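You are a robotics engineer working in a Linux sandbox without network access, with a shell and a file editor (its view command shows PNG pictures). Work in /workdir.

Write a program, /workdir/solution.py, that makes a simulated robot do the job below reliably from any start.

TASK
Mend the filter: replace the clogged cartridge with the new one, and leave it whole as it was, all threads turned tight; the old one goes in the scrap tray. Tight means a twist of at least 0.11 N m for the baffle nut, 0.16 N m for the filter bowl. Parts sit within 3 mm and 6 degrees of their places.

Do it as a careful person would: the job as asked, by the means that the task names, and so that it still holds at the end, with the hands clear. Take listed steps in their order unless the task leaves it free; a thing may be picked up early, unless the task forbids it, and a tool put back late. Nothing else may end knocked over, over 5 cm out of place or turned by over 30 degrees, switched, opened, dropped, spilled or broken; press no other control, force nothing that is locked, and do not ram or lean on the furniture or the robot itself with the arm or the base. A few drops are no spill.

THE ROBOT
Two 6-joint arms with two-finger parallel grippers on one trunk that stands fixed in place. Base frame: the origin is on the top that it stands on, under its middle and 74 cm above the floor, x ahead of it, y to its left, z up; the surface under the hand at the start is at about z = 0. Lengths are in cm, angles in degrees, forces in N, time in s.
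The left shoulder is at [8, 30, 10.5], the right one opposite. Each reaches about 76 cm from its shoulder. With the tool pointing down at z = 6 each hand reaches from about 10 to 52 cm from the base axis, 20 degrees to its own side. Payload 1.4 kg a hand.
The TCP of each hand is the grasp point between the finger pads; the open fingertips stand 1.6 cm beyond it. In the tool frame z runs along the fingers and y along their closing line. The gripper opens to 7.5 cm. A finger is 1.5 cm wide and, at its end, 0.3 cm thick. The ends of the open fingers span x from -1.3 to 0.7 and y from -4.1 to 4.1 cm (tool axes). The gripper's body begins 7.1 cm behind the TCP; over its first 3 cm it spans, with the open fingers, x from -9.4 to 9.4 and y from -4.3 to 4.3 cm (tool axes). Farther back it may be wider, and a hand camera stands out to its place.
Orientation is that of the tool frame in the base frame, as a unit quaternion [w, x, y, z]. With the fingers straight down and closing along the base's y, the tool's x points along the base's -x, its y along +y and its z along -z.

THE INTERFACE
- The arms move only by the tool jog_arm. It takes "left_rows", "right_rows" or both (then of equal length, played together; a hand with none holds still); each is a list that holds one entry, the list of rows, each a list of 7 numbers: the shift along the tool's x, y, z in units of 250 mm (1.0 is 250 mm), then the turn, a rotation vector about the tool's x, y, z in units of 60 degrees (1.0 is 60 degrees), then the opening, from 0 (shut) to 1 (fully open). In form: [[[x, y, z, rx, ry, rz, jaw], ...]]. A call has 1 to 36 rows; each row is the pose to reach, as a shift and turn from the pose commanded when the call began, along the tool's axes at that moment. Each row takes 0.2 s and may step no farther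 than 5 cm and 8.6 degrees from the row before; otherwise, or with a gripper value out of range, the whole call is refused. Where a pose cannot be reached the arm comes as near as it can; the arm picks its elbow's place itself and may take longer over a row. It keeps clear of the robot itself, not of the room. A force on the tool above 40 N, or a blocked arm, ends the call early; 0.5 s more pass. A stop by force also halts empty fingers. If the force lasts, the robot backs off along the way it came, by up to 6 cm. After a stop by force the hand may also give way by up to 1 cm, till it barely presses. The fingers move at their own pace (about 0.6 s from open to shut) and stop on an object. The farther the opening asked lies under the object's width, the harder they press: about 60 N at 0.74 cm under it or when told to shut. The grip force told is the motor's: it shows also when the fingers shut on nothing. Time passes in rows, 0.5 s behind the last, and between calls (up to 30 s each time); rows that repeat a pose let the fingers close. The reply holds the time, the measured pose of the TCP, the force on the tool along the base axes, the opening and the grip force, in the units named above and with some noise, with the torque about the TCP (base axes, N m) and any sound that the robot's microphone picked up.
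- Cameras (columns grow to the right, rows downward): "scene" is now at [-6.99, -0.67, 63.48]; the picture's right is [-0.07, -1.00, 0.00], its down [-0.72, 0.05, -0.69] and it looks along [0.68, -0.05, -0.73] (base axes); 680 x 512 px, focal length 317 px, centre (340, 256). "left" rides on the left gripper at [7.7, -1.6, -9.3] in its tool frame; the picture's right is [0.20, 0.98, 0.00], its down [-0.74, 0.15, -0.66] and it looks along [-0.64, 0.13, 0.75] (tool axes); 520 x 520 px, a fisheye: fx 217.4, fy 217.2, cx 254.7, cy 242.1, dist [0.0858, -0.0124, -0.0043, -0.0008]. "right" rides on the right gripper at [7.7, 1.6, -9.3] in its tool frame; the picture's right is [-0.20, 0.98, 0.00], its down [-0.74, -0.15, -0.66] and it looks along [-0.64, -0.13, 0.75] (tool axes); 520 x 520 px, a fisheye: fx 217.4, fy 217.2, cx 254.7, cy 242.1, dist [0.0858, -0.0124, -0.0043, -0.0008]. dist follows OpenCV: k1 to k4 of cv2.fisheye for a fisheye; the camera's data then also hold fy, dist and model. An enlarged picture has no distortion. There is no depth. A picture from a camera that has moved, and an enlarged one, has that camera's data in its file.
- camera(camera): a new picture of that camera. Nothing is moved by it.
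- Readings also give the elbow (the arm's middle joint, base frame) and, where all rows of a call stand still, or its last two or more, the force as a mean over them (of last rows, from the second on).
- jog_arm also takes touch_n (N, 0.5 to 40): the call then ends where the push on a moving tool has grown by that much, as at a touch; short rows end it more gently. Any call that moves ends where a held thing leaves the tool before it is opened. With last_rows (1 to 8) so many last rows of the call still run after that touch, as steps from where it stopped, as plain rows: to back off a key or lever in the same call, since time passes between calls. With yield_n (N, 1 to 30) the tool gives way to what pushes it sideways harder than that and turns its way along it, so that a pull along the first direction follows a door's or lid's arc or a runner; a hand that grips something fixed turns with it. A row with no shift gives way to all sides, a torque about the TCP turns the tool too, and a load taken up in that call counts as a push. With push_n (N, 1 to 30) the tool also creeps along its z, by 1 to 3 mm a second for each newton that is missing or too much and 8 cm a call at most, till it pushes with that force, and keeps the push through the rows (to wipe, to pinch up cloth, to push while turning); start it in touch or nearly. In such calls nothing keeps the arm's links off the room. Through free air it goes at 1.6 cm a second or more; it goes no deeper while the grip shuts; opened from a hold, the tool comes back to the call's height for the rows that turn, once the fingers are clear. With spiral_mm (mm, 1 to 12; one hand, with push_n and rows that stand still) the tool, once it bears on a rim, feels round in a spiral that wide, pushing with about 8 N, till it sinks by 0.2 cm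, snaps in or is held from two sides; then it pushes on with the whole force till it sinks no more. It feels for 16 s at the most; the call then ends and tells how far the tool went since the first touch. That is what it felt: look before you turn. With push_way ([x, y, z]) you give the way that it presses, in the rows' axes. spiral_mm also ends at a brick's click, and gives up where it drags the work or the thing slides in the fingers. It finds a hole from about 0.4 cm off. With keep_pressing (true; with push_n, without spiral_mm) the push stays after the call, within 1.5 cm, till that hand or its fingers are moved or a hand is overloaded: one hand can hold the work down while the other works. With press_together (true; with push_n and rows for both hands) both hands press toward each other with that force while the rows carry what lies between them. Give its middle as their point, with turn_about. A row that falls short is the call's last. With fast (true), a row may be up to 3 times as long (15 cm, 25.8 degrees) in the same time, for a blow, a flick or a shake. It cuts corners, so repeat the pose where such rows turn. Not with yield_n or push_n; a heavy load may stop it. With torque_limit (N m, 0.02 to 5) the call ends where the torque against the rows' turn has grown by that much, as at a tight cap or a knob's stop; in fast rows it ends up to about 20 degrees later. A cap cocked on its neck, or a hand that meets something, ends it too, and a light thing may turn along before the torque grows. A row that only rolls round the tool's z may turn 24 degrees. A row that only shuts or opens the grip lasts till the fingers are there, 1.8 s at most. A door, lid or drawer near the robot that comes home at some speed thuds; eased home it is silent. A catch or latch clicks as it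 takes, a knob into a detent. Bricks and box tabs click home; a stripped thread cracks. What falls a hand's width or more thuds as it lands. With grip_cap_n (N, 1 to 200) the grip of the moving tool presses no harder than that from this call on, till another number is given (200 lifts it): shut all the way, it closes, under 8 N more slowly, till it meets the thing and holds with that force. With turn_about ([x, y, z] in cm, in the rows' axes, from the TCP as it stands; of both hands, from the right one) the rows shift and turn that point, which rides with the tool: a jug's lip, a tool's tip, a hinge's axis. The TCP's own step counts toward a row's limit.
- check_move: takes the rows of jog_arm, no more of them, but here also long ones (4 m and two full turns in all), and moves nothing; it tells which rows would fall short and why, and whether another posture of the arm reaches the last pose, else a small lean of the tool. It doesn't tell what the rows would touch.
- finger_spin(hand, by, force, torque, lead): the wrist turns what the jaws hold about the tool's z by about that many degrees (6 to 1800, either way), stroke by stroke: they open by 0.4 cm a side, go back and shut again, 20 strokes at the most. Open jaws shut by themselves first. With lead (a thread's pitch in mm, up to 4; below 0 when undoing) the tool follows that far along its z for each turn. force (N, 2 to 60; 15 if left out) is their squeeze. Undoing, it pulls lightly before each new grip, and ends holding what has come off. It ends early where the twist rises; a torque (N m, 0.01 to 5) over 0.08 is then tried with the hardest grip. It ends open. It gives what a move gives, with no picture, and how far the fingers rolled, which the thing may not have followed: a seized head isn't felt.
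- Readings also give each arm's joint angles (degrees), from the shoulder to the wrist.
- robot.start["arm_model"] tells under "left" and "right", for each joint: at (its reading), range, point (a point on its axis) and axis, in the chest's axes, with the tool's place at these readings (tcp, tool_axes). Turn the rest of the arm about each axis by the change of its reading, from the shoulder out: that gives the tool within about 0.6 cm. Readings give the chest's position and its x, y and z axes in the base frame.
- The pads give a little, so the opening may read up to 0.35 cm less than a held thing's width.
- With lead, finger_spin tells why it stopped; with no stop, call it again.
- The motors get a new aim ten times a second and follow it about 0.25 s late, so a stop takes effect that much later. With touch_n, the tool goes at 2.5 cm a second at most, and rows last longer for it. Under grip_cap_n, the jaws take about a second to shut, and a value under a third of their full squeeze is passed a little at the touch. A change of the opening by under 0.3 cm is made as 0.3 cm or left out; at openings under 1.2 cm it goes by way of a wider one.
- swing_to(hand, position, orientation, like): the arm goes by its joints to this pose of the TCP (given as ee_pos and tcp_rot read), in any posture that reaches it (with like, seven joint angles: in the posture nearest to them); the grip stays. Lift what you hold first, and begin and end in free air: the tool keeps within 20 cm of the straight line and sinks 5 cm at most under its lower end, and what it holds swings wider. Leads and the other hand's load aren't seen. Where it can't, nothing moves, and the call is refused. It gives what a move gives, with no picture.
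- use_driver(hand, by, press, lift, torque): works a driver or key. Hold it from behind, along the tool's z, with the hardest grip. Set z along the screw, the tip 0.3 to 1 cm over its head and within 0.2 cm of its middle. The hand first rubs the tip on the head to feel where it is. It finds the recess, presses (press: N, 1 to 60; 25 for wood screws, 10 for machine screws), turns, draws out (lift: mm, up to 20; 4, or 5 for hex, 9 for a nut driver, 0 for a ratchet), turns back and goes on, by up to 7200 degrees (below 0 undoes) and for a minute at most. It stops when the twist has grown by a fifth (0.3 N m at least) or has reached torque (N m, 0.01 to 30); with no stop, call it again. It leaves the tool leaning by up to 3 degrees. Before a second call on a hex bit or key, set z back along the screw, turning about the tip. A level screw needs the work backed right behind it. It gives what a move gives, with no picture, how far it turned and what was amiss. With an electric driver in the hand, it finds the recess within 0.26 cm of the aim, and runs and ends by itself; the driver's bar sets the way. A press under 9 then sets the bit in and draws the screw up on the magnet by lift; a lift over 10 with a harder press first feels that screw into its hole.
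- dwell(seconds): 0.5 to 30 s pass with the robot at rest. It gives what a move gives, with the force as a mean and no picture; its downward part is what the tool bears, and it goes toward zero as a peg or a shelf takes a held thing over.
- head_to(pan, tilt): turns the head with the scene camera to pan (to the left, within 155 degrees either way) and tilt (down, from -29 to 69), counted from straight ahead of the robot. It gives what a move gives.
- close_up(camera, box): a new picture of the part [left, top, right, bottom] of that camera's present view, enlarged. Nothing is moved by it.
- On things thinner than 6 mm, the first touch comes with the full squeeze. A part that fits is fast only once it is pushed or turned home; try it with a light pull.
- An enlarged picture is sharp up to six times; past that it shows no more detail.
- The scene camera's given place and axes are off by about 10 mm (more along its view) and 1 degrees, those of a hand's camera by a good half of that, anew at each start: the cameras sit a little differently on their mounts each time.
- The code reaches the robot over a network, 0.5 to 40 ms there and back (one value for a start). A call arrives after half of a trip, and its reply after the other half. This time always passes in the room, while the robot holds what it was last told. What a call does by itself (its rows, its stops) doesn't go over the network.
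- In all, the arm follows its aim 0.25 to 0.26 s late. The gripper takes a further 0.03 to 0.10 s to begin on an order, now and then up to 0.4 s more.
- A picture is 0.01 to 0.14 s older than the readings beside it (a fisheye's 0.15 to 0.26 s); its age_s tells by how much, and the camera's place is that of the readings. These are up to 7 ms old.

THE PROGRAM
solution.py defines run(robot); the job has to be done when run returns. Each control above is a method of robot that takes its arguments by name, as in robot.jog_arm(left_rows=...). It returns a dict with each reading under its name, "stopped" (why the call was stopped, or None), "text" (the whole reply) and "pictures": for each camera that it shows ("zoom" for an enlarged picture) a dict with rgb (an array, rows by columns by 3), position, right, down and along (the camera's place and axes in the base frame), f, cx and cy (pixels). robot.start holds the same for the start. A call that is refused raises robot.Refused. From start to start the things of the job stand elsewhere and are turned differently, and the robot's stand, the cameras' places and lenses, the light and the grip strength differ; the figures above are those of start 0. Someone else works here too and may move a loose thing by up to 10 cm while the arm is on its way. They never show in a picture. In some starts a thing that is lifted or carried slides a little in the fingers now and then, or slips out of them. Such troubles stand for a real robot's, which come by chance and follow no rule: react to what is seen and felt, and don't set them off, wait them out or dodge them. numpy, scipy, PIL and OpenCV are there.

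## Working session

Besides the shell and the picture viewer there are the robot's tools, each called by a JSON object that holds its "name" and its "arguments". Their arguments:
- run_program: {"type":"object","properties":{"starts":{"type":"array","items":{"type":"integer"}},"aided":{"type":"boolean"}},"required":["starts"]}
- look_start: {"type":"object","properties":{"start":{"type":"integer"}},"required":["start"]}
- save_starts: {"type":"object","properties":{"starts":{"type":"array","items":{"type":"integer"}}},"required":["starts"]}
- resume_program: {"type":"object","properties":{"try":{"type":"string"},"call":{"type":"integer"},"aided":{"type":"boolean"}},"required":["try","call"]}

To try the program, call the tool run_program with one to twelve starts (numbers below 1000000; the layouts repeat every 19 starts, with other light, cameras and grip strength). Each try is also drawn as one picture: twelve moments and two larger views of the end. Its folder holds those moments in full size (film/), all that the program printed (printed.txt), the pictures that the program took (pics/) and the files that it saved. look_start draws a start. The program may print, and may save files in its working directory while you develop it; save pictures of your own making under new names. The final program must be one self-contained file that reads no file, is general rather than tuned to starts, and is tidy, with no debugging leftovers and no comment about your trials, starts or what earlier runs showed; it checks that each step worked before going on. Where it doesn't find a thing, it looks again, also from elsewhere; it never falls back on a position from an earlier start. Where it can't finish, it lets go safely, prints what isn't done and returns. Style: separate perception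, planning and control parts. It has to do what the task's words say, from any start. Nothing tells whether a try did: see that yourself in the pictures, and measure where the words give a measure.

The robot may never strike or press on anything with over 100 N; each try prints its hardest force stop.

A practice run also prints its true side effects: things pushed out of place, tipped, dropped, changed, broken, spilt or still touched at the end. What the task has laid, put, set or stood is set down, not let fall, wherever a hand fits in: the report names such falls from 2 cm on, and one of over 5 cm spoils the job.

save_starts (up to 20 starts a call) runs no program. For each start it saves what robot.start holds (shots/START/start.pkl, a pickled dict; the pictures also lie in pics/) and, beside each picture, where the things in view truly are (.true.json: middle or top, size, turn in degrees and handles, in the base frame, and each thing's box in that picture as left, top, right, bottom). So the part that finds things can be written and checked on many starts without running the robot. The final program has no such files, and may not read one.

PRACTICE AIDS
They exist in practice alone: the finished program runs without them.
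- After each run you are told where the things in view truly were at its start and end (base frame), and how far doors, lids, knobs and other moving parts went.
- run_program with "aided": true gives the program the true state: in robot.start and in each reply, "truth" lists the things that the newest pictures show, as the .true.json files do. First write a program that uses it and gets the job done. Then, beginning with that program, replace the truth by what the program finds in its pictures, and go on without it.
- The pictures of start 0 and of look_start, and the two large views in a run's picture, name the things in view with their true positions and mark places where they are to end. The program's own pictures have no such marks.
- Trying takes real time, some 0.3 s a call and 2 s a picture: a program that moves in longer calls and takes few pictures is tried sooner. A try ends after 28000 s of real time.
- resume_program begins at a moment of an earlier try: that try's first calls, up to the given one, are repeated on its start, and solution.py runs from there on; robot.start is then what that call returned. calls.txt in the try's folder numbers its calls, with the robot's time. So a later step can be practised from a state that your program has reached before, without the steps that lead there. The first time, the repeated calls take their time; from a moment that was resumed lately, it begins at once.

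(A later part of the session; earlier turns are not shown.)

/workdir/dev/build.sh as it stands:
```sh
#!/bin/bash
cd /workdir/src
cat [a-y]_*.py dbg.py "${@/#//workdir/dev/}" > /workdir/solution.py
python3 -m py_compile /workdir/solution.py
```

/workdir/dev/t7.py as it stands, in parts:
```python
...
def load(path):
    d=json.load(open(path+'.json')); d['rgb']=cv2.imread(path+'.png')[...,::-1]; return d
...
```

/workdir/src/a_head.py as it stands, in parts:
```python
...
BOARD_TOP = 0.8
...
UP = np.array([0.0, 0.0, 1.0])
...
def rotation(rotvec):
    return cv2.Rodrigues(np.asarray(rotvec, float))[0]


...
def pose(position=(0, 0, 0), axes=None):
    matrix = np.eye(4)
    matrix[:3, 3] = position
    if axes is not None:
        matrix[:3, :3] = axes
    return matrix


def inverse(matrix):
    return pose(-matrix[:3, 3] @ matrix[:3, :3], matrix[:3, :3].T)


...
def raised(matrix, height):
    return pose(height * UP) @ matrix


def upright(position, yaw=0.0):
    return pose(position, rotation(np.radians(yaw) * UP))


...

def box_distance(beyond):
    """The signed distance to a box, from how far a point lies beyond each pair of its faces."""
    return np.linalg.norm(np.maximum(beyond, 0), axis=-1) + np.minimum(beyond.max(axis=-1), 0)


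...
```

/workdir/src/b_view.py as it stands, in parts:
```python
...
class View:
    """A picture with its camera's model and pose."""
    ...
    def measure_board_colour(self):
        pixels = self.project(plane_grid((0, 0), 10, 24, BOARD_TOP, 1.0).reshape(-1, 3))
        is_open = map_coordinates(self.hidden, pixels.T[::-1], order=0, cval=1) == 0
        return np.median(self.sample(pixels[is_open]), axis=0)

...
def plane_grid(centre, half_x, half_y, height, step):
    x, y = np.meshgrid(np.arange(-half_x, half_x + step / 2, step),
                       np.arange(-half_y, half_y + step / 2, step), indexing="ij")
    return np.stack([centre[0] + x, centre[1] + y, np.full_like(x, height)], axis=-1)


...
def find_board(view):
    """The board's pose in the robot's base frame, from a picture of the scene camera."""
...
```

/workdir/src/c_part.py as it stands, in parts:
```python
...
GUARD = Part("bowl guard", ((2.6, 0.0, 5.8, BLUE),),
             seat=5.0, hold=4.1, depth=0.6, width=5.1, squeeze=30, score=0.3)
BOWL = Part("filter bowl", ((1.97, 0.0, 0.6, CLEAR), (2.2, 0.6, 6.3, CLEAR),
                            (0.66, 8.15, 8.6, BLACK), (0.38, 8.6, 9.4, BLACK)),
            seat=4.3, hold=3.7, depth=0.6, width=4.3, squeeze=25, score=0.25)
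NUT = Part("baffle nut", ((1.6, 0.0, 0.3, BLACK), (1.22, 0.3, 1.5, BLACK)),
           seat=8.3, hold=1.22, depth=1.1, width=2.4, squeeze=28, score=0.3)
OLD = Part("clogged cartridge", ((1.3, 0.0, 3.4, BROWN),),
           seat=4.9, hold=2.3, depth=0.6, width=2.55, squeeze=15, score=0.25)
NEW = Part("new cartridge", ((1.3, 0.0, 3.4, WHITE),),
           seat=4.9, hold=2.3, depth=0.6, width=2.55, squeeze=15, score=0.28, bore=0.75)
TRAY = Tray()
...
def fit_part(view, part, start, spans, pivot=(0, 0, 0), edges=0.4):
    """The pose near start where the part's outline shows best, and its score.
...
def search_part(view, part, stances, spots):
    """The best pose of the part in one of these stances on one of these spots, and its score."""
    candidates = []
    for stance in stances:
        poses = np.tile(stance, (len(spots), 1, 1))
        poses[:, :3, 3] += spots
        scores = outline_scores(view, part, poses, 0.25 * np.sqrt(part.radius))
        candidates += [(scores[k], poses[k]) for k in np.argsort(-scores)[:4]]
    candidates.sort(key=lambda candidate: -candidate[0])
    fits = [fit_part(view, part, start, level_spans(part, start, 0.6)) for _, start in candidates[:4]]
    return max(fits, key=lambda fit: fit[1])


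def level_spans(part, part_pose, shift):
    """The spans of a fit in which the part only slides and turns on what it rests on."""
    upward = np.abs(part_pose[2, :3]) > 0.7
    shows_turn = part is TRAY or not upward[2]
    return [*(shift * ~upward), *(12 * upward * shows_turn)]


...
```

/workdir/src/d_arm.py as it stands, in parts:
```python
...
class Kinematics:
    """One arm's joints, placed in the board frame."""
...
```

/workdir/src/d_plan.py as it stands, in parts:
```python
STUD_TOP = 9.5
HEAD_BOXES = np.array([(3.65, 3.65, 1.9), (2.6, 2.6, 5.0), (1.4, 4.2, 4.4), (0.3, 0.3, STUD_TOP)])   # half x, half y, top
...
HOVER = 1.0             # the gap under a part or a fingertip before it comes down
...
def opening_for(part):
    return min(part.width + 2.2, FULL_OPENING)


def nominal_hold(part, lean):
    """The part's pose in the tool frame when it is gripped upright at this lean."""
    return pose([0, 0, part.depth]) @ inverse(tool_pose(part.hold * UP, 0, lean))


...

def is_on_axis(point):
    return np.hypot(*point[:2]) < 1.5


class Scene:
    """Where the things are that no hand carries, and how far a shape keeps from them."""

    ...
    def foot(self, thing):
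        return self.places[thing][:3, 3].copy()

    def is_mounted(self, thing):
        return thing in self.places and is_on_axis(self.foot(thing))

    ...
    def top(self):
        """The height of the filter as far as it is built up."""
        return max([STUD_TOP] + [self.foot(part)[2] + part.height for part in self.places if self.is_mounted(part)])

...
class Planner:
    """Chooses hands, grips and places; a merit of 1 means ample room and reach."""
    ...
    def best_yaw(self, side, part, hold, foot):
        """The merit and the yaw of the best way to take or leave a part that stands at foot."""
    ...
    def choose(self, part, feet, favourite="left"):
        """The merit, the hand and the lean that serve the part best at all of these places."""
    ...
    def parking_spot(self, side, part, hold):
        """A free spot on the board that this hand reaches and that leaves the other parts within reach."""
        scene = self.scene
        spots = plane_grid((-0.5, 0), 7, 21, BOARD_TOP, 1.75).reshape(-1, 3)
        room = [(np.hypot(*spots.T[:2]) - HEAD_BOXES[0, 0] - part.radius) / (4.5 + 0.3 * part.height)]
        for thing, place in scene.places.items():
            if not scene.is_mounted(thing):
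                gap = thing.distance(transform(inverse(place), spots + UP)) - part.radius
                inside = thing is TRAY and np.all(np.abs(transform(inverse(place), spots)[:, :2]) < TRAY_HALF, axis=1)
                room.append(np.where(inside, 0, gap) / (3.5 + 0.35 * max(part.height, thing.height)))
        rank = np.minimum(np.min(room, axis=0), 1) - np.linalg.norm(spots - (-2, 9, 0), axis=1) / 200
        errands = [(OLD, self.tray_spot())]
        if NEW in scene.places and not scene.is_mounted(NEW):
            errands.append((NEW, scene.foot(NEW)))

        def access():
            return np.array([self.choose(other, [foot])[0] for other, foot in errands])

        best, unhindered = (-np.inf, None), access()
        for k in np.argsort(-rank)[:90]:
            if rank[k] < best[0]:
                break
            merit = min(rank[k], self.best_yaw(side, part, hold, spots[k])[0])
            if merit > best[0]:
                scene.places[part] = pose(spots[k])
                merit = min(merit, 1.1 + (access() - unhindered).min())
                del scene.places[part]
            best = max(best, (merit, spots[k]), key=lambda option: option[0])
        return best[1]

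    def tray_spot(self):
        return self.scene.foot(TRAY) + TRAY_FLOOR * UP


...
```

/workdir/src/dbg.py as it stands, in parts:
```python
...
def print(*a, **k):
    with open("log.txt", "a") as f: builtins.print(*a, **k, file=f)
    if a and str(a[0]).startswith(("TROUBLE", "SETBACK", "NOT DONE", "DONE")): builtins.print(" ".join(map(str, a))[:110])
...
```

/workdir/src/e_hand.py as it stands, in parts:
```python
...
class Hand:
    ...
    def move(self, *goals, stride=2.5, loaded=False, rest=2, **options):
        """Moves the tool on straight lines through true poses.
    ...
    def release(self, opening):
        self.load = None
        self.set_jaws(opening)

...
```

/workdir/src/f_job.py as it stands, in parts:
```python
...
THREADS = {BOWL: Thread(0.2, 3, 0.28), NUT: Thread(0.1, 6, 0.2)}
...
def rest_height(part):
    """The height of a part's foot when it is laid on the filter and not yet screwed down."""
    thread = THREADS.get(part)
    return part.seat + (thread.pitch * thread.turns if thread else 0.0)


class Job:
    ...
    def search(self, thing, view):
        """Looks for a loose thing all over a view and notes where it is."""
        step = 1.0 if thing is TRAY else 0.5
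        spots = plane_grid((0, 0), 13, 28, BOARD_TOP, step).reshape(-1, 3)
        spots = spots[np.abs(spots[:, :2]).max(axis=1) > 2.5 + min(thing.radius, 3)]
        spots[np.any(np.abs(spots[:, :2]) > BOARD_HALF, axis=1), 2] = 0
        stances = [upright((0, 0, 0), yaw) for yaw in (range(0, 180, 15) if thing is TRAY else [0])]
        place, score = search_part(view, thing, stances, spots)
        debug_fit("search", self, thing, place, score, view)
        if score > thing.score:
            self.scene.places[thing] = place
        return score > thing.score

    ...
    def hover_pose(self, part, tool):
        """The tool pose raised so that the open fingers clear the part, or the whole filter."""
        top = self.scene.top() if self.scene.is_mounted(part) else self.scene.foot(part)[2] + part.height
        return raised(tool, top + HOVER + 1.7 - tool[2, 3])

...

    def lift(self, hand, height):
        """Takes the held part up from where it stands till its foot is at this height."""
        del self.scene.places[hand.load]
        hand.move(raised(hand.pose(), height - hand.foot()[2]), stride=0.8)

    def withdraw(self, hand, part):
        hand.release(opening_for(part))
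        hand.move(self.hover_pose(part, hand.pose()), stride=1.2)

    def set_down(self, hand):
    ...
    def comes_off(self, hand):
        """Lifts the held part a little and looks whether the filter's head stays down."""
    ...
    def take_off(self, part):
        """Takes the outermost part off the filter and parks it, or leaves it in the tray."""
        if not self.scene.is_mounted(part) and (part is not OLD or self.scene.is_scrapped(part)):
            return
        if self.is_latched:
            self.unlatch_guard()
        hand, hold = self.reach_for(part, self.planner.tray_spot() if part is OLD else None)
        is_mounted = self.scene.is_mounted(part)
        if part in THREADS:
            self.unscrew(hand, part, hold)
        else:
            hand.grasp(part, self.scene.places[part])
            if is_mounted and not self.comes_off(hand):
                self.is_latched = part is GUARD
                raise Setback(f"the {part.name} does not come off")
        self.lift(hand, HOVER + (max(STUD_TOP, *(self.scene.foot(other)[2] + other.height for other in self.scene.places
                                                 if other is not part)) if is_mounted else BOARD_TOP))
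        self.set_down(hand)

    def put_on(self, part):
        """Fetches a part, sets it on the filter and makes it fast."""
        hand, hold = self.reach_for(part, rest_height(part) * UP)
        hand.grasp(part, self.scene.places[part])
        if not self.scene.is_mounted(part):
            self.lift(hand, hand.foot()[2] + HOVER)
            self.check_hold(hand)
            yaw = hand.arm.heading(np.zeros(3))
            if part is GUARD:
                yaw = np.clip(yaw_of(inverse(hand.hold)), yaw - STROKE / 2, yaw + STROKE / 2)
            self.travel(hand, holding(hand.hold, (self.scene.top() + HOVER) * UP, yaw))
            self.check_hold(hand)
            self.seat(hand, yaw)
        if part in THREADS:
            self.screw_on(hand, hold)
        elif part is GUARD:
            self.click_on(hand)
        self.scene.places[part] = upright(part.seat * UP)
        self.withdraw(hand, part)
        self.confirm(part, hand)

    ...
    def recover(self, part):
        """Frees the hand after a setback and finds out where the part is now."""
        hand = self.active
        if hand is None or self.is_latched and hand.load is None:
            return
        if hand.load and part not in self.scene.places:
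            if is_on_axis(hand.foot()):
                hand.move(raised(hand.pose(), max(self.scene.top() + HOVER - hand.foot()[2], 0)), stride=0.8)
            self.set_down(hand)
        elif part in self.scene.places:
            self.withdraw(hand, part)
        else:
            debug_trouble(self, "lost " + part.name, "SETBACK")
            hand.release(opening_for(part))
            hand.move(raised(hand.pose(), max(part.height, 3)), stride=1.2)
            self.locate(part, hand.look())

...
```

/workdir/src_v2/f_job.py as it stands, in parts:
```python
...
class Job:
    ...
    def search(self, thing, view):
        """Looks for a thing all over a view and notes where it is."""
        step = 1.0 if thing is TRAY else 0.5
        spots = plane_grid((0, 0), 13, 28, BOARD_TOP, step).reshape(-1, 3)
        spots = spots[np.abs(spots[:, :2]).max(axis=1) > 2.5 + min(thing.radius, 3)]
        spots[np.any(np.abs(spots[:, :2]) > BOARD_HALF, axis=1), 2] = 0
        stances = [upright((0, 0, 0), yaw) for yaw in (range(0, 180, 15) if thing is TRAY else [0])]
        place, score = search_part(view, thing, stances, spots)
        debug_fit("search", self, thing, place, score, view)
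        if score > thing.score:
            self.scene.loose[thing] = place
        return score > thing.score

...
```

```bash
cd /workdir; cat > dev/ed.py <<'E'
def sub(path, old, new, count=1):
    path='/workdir/src/'+path
    s=open(path).read(); assert s.count(old)>=1,(path,old); open(path,'w').write(s.replace(old,new) if count==0 else s.replace(old,new,count))
E
cd dev; python3 - <<'E'
from ed import sub
p='f_job.py'
sub(p,'''    def lift(self, hand, height):
        """Takes the held part up from where it stands till its foot is at this height."""
        del self.scene.places[hand.load]
        hand.move(raised(hand.pose(), height - hand.foot()[2]), stride=0.8)

    def withdraw(self, hand, part):
        hand.release(opening_for(part))
        hand.move(self.hover_pose(part, hand.pose()), stride=1.2)
''','''    def lift(self, hand):
        """Takes the held part up from where it stands, and clear of the filter if it is on it."""
        self.scene.places.pop(hand.load, None)
        height = self.scene.top() - hand.foot()[2] if is_on_axis(hand.foot()) else 0
        hand.move(raised(hand.pose(), max(height, 0) + HOVER), stride=0.8)

    def withdraw(self, hand, part):
        hand.release(opening_for(part))
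        hand.move(max(hand.pose(), self.hover_pose(part, hand.pose()), key=lambda tool: tool[2, 3]), stride=1.2)
''')
sub(p,'''        is_mounted = self.scene.is_mounted(part)
        if part in THREADS:''','''        if part in THREADS:''')
sub(p,'if is_mounted and not self.comes_off(hand):','if self.scene.is_mounted(part) and not self.comes_off(hand):')
sub(p,'''        self.lift(hand, HOVER + (max(STUD_TOP, *(self.scene.foot(other)[2] + other.height for other in self.scene.places
                                                 if other is not part)) if is_mounted else BOARD_TOP))
''','''        self.lift(hand)
''')
sub(p,'''        if not self.scene.is_mounted(part):
            self.lift(hand, hand.foot()[2] + HOVER)
''','''        if not self.scene.is_mounted(part) or self.scene.foot(part)[2] > rest_height(part) + 0.3:
            self.lift(hand)
''')
sub(p,'''            if is_on_axis(hand.foot()):
                hand.move(raised(hand.pose(), max(self.scene.top() + HOVER - hand.foot()[2], 0)), stride=0.8)
''','''            self.lift(hand)
''')
sub(p,'''        stances = [upright((0, 0, 0), yaw)''','''        if thing is not TRAY:
            spots = np.vstack([spots, np.arange(thing.seat, self.scene.top() + 0.2, 0.2)[:, None] * UP])
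        stances = [upright((0, 0, 0), yaw)''')
sub(p,'Looks for a loose thing all over a view and notes where it is.','Looks for a thing all over a view and notes where it is.')
sub('c_part.py','''    fits = [fit_part(view, part, start, level_spans(part, start, 0.6)) for _, start in candidates[:4]]''',
'''    fits = [fit_part(view, part, start, (0, 0, 0.2, 0, 0, 0) if is_on_axis(start[:3, 3]) else level_spans(part, start, 0.6))
            for _, start in candidates[:4]]''')
sub('d_plan.py','''def is_on_axis(point):
    return np.hypot(*point[:2]) < 1.5


''','')
sub('a_head.py','def box_distance','''def is_on_axis(point):
    """Whether a point lies on or over the filter."""
    return np.hypot(*point[:2]) < 1.5


def box_distance''')
E
cat > t17.py <<'E'
from data import *
from builtins import print
np.set_printoptions(precision=1,suppress=True,linewidth=200)
for n in range(19):
    s=pickle.load(open(f'/workdir/shots/{n}/start.pkl','rb'))
    v=View(s['pictures']['scene']); B=find_board(v); v.board_colour=v.measure_board_colour()
    sc=Scene()
    sc.places[NEW]=search_part(v,NEW,[np.eye(4)],plane_grid((0,0),11,25,.8,.5).reshape(-1,3))[0]
    sc.places[TRAY]=search_part(v,TRAY,[pose(axes=rotation(UP*np.radians(y))) for y in range(0,180,15)],plane_grid((0,0),9,23,.8,1).reshape(-1,3))[0]
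    arms={side:Kinematics(s['arm_model'][side],inverse(B)@pose(s['chest position'])) for side in('left','right')}
    pl=Planner(sc,arms); t=time.time(); out=[n,B[:2,3].round(),'new',sc.foot(NEW)[:2]]
    for part in(GUARD,BOWL,NUT):
        m,side,lean=pl.choose(part,[sc.foot(part)]); del sc.places[part]
        p=pl.parking_spot(side,part,nominal_hold(part,lean)); sc.places[part]=pose(p)
        out+=[part.name.split()[1],side[0],lean,p[:2],'%.1f'%pl.best_yaw(side,part,nominal_hold(part,lean),p)[0]]
    m,side,lean=pl.choose(OLD,[sc.foot(OLD),pl.tray_spot()]);out+=['old',side[0],lean,'%.2f'%m]; sc.places[OLD]=pose(pl.tray_spot())
    for part in(NEW,NUT,BOWL,GUARD):
        m,side,lean=pl.choose(part,[sc.foot(part),UP*part.seat]);out+=['|',side[0],lean,'%.2f'%m]; sc.places[part]=pose(UP*part.seat)
    print(*out,'%.1fs'%(time.time()-t))
E
./build.sh && python3 t17.py
```

```text
0 [32. -1.] new [-2.2 -7.8] guard l 20 [-7.5 21. ] 0.9 bowl l 20 [ 3. 21.] 1.0 nut l 20 [-7.5  7. ] 1.0 old l 20 0.61 | r 20 0.74 | l 20 1.00 | l 20 1.00 | l 20 0.95 9.3s
1 [32.  4.] new [0.6 8.1] guard l 20 [-7.5 15.8] 0.9 bowl l 20 [ 6.5 17.5] 1.0 nut l 20 [-7.5 -7. ] 1.0 old r 20 0.59 | l 28 0.85 | l 20 1.00 | l 20 1.00 | l 20 0.95 7.0s
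2 [33. 14.] new [6.6 8.7] guard l 20 [-2.2 12.2] 1.0 bowl l 20 [ 6.5 21. ] 1.0 nut l 20 [-7.5 21. ] 0.9 old l 20 0.78 | l 20 0.97 | l 20 0.95 | l 20 1.00 | l 20 1.00 1.5s
3 [33.  3.] new [2.2 8.9] guard l 20 [-7.5 10.5] 1.0 bowl l 20 [ 1.2 19.2] 1.0 nut l 20 [-7.5 -7. ] 1.0 old r 20 0.62 | l 20 0.78 | l 20 1.00 | l 20 1.00 | l 20 1.00 4.2s
4 [31. -0.] new [-4.1 15.3] guard l 20 [ 6.5 12.2] 1.0 bowl l 20 [ -7.5 -10.5] 1.0 nut l 20 [-7.5  7. ] 1.0 old r 20 0.62 | l 20 1.00 | l 20 1.00 | l 20 1.00 | l 20 1.00 3.7s
5 [35. 15.] new [-3.6 12.3] guard l 20 [ 6.5 12.2] 1.0 bowl l 20 [-7.5 21. ] 0.9 nut l 20 [-7.5 -7. ] 1.0 old l 20 0.78 | l 20 0.97 | l 20 1.00 | l 20 0.95 | l 20 1.00 1.3s
6 [35.  5.] new [ 3.1 16.4] guard l 20 [-5.8 12.2] 1.0 bowl l 20 [ -7.5 -10.5] 1.0 nut l 20 [6.5 8.8] 1.0 old r 20 0.55 | l 20 1.00 | l 20 0.97 | l 20 1.00 | l 20 1.00 2.7s
7 [30.  4.] new [-2.4 12.1] guard l 20 [ 6.5 15.8] 1.0 bowl l 20 [-5.8 21. ] 0.9 nut l 20 [-7.5 -7. ] 1.0 old r 20 0.59 | l 20 0.95 | l 20 1.00 | l 20 0.95 | l 20 1.00 2.6s
8 [34.  7.] new [-0.  13.5] guard l 20 [-7.5 19.2] 0.9 bowl l 20 [ 6.5 21. ] 1.0 nut l 20 [-7.5  8.8] 1.0 old r 20 0.59 | l 20 0.90 | l 20 0.98 | l 20 1.00 | l 20 0.95 2.3s
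9 [30.  4.] new [ 6.9 -6.8] guard l 20 [-4.  12.2] 1.0 bowl l 20 [ 6.5 17.5] 1.0 nut l 20 [-7.5 -7. ] 1.0 old r 20 0.59 | l 20 0.95 | l 20 1.00 | l 20 1.00 | l 20 0.98 2.3s
10 [34. -0.] new [-2.8 17.2] guard l 20 [ 6.5 12.2] 1.0 bowl l 20 [-7.5  8.8] 1.0 nut l 20 [-7.5 -7. ] 1.0 old r 20 0.62 | l 20 1.00 | l 20 1.00 | l 20 1.00 | l 20 1.00 3.8s
11 [27. -1.] new [ 3.5 11.8] guard l 20 [-7.5 10.5] 1.0 bowl l 20 [-2.2 21. ] 0.9 nut l 20 [-7.5 -7. ] 1.0 old r 20 0.62 | l 20 0.92 | l 20 1.00 | l 20 0.95 | l 20 1.00 3.5s
12 [33. 14.] new [-4.9 -7.3] guard l 20 [-2.2 12.2] 1.0 bowl l 20 [ 6.5 21. ] 1.0 nut l 20 [-7.5 21. ] 0.9 old l 20 0.78 | l 20 0.90 | l 20 0.95 | l 20 1.00 | l 20 1.00 1.7s
13 [33. 14.] new [-0.6  7.5] guard l 20 [ 1.2 17.5] 1.0 bowl l 20 [ -7.5 -10.5] 1.0 nut l 20 [-7.5 12.2] 0.9 old l 20 0.78 | l 20 0.69 | l 20 0.95 | l 20 1.00 | l 20 1.00 8.5s
14 [36. 11.] new [ 9.7 -1.7] guard l 20 [-4.  12.2] 1.0 bowl l 20 [ 6.5 17.5] 1.0 nut l 20 [-7.5 -7. ] 1.0 old l 28 0.54 | l 28 0.46 | l 20 1.00 | l 20 1.00 | l 20 1.00 4.4s
15 [33.  3.] new [ 2.4 11.2] guard l 20 [-7.5 10.5] 1.0 bowl l 20 [-2.2 21. ] 1.0 nut l 20 [-7.5 -7. ] 1.0 old r 20 0.60 | l 20 0.95 | l 20 1.00 | l 20 1.00 | l 20 1.00 3.0s
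16 [28.  4.] new [-2.1 14.3] guard l 20 [ 6.5 10.5] 1.0 bowl l 20 [ 4.8 21. ] 1.0 nut l 20 [-7.5  8.8] 1.0 old r 20 0.59 | l 20 0.92 | l 20 0.97 | l 20 1.00 | l 20 1.00 2.5s
17 [29. 15.] new [ 5.1 10.5] guard l 20 [-2.2 17.5] 0.9 bowl l 20 [ -7.5 -10.5] 1.0 nut l 20 [-7.5  8.8] 0.9 old l 20 0.78 | l 20 1.00 | l 20 0.93 | l 20 1.00 | l 20 0.95 2.5s
18 [35.  4.] new [-3.3 14.2] guard l 20 [ 6.5 12.2] 1.0 bowl l 20 [ -7.5 -10.5] 1.0 nut l 20 [-7.5  7. ] 1.0 old r 20 0.62 | l 20 1.00 | l 20 1.00 | l 20 1.00 | l 20 1.00 3.8s
```

```bash
cd /workdir/dev; python3 - <<'E'
from ed import sub
sub('d_plan.py','''        room = [(np.hypot(*spots.T[:2]) - HEAD_BOXES[0, 0] - part.radius) / (4.5 + 0.3 * part.height)]
''','''        room = [(np.hypot(*spots.T[:2]) - HEAD_BOXES[0, 0] - part.radius) / (4.5 + 0.3 * part.height),
                (np.hypot(*(spots - self.arms[side].points[0]).T[:2]) - 17) / 8]
''')
E
./build.sh && python3 t17.py | grep -E "^(2|5|12|13|14|17) "
```

```text
2 [33. 14.] new [6.6 8.7] guard l 20 [-2.2 12.2] 1.0 bowl l 20 [ 6.5 21. ] 1.0 nut l 20 [-7.5 -7. ] 1.0 old l 20 0.78 | l 20 0.97 | l 20 1.00 | l 20 1.00 | l 20 1.00 1.5s
5 [35. 15.] new [-3.6 12.3] guard l 20 [ 6.5 12.2] 1.0 bowl l 20 [-0.5 21. ] 1.0 nut l 20 [-7.5 -7. ] 1.0 old l 20 0.78 | l 20 0.96 | l 20 1.00 | l 20 1.00 | l 20 1.00 1.3s
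12 [33. 14.] new [-4.9 -7.3] guard l 20 [-2.2 12.2] 1.0 bowl l 20 [ 6.5 21. ] 1.0 nut l 20 [6.5 8.8] 0.9 old l 20 0.78 | l 20 0.90 | l 20 0.90 | l 20 1.00 | l 20 1.00 1.6s
13 [33. 14.] new [-0.6  7.5] guard l 20 [ 1.2 17.5] 1.0 bowl l 20 [ -7.5 -10.5] 1.0 nut l 20 [6.5 8.8] 1.0 old l 20 0.78 | l 20 0.69 | l 20 1.00 | l 20 1.00 | l 20 1.00 5.5s
14 [36. 11.] new [ 9.7 -1.7] guard l 20 [-4.  12.2] 1.0 bowl l 20 [ 6.5 17.5] 1.0 nut l 20 [-7.5 -7. ] 1.0 old l 28 0.54 | l 28 0.46 | l 20 1.00 | l 20 1.00 | l 20 1.00 4.7s
17 [29. 15.] new [ 5.1 10.5] guard l 20 [ 1.2 21. ] 1.0 bowl l 20 [ -7.5 -10.5] 1.0 nut l 20 [ -5.8 -21. ] 1.0 old l 20 0.78 | l 20 1.00 | l 20 0.98 | l 20 1.00 | l 20 1.00 1.3s
```

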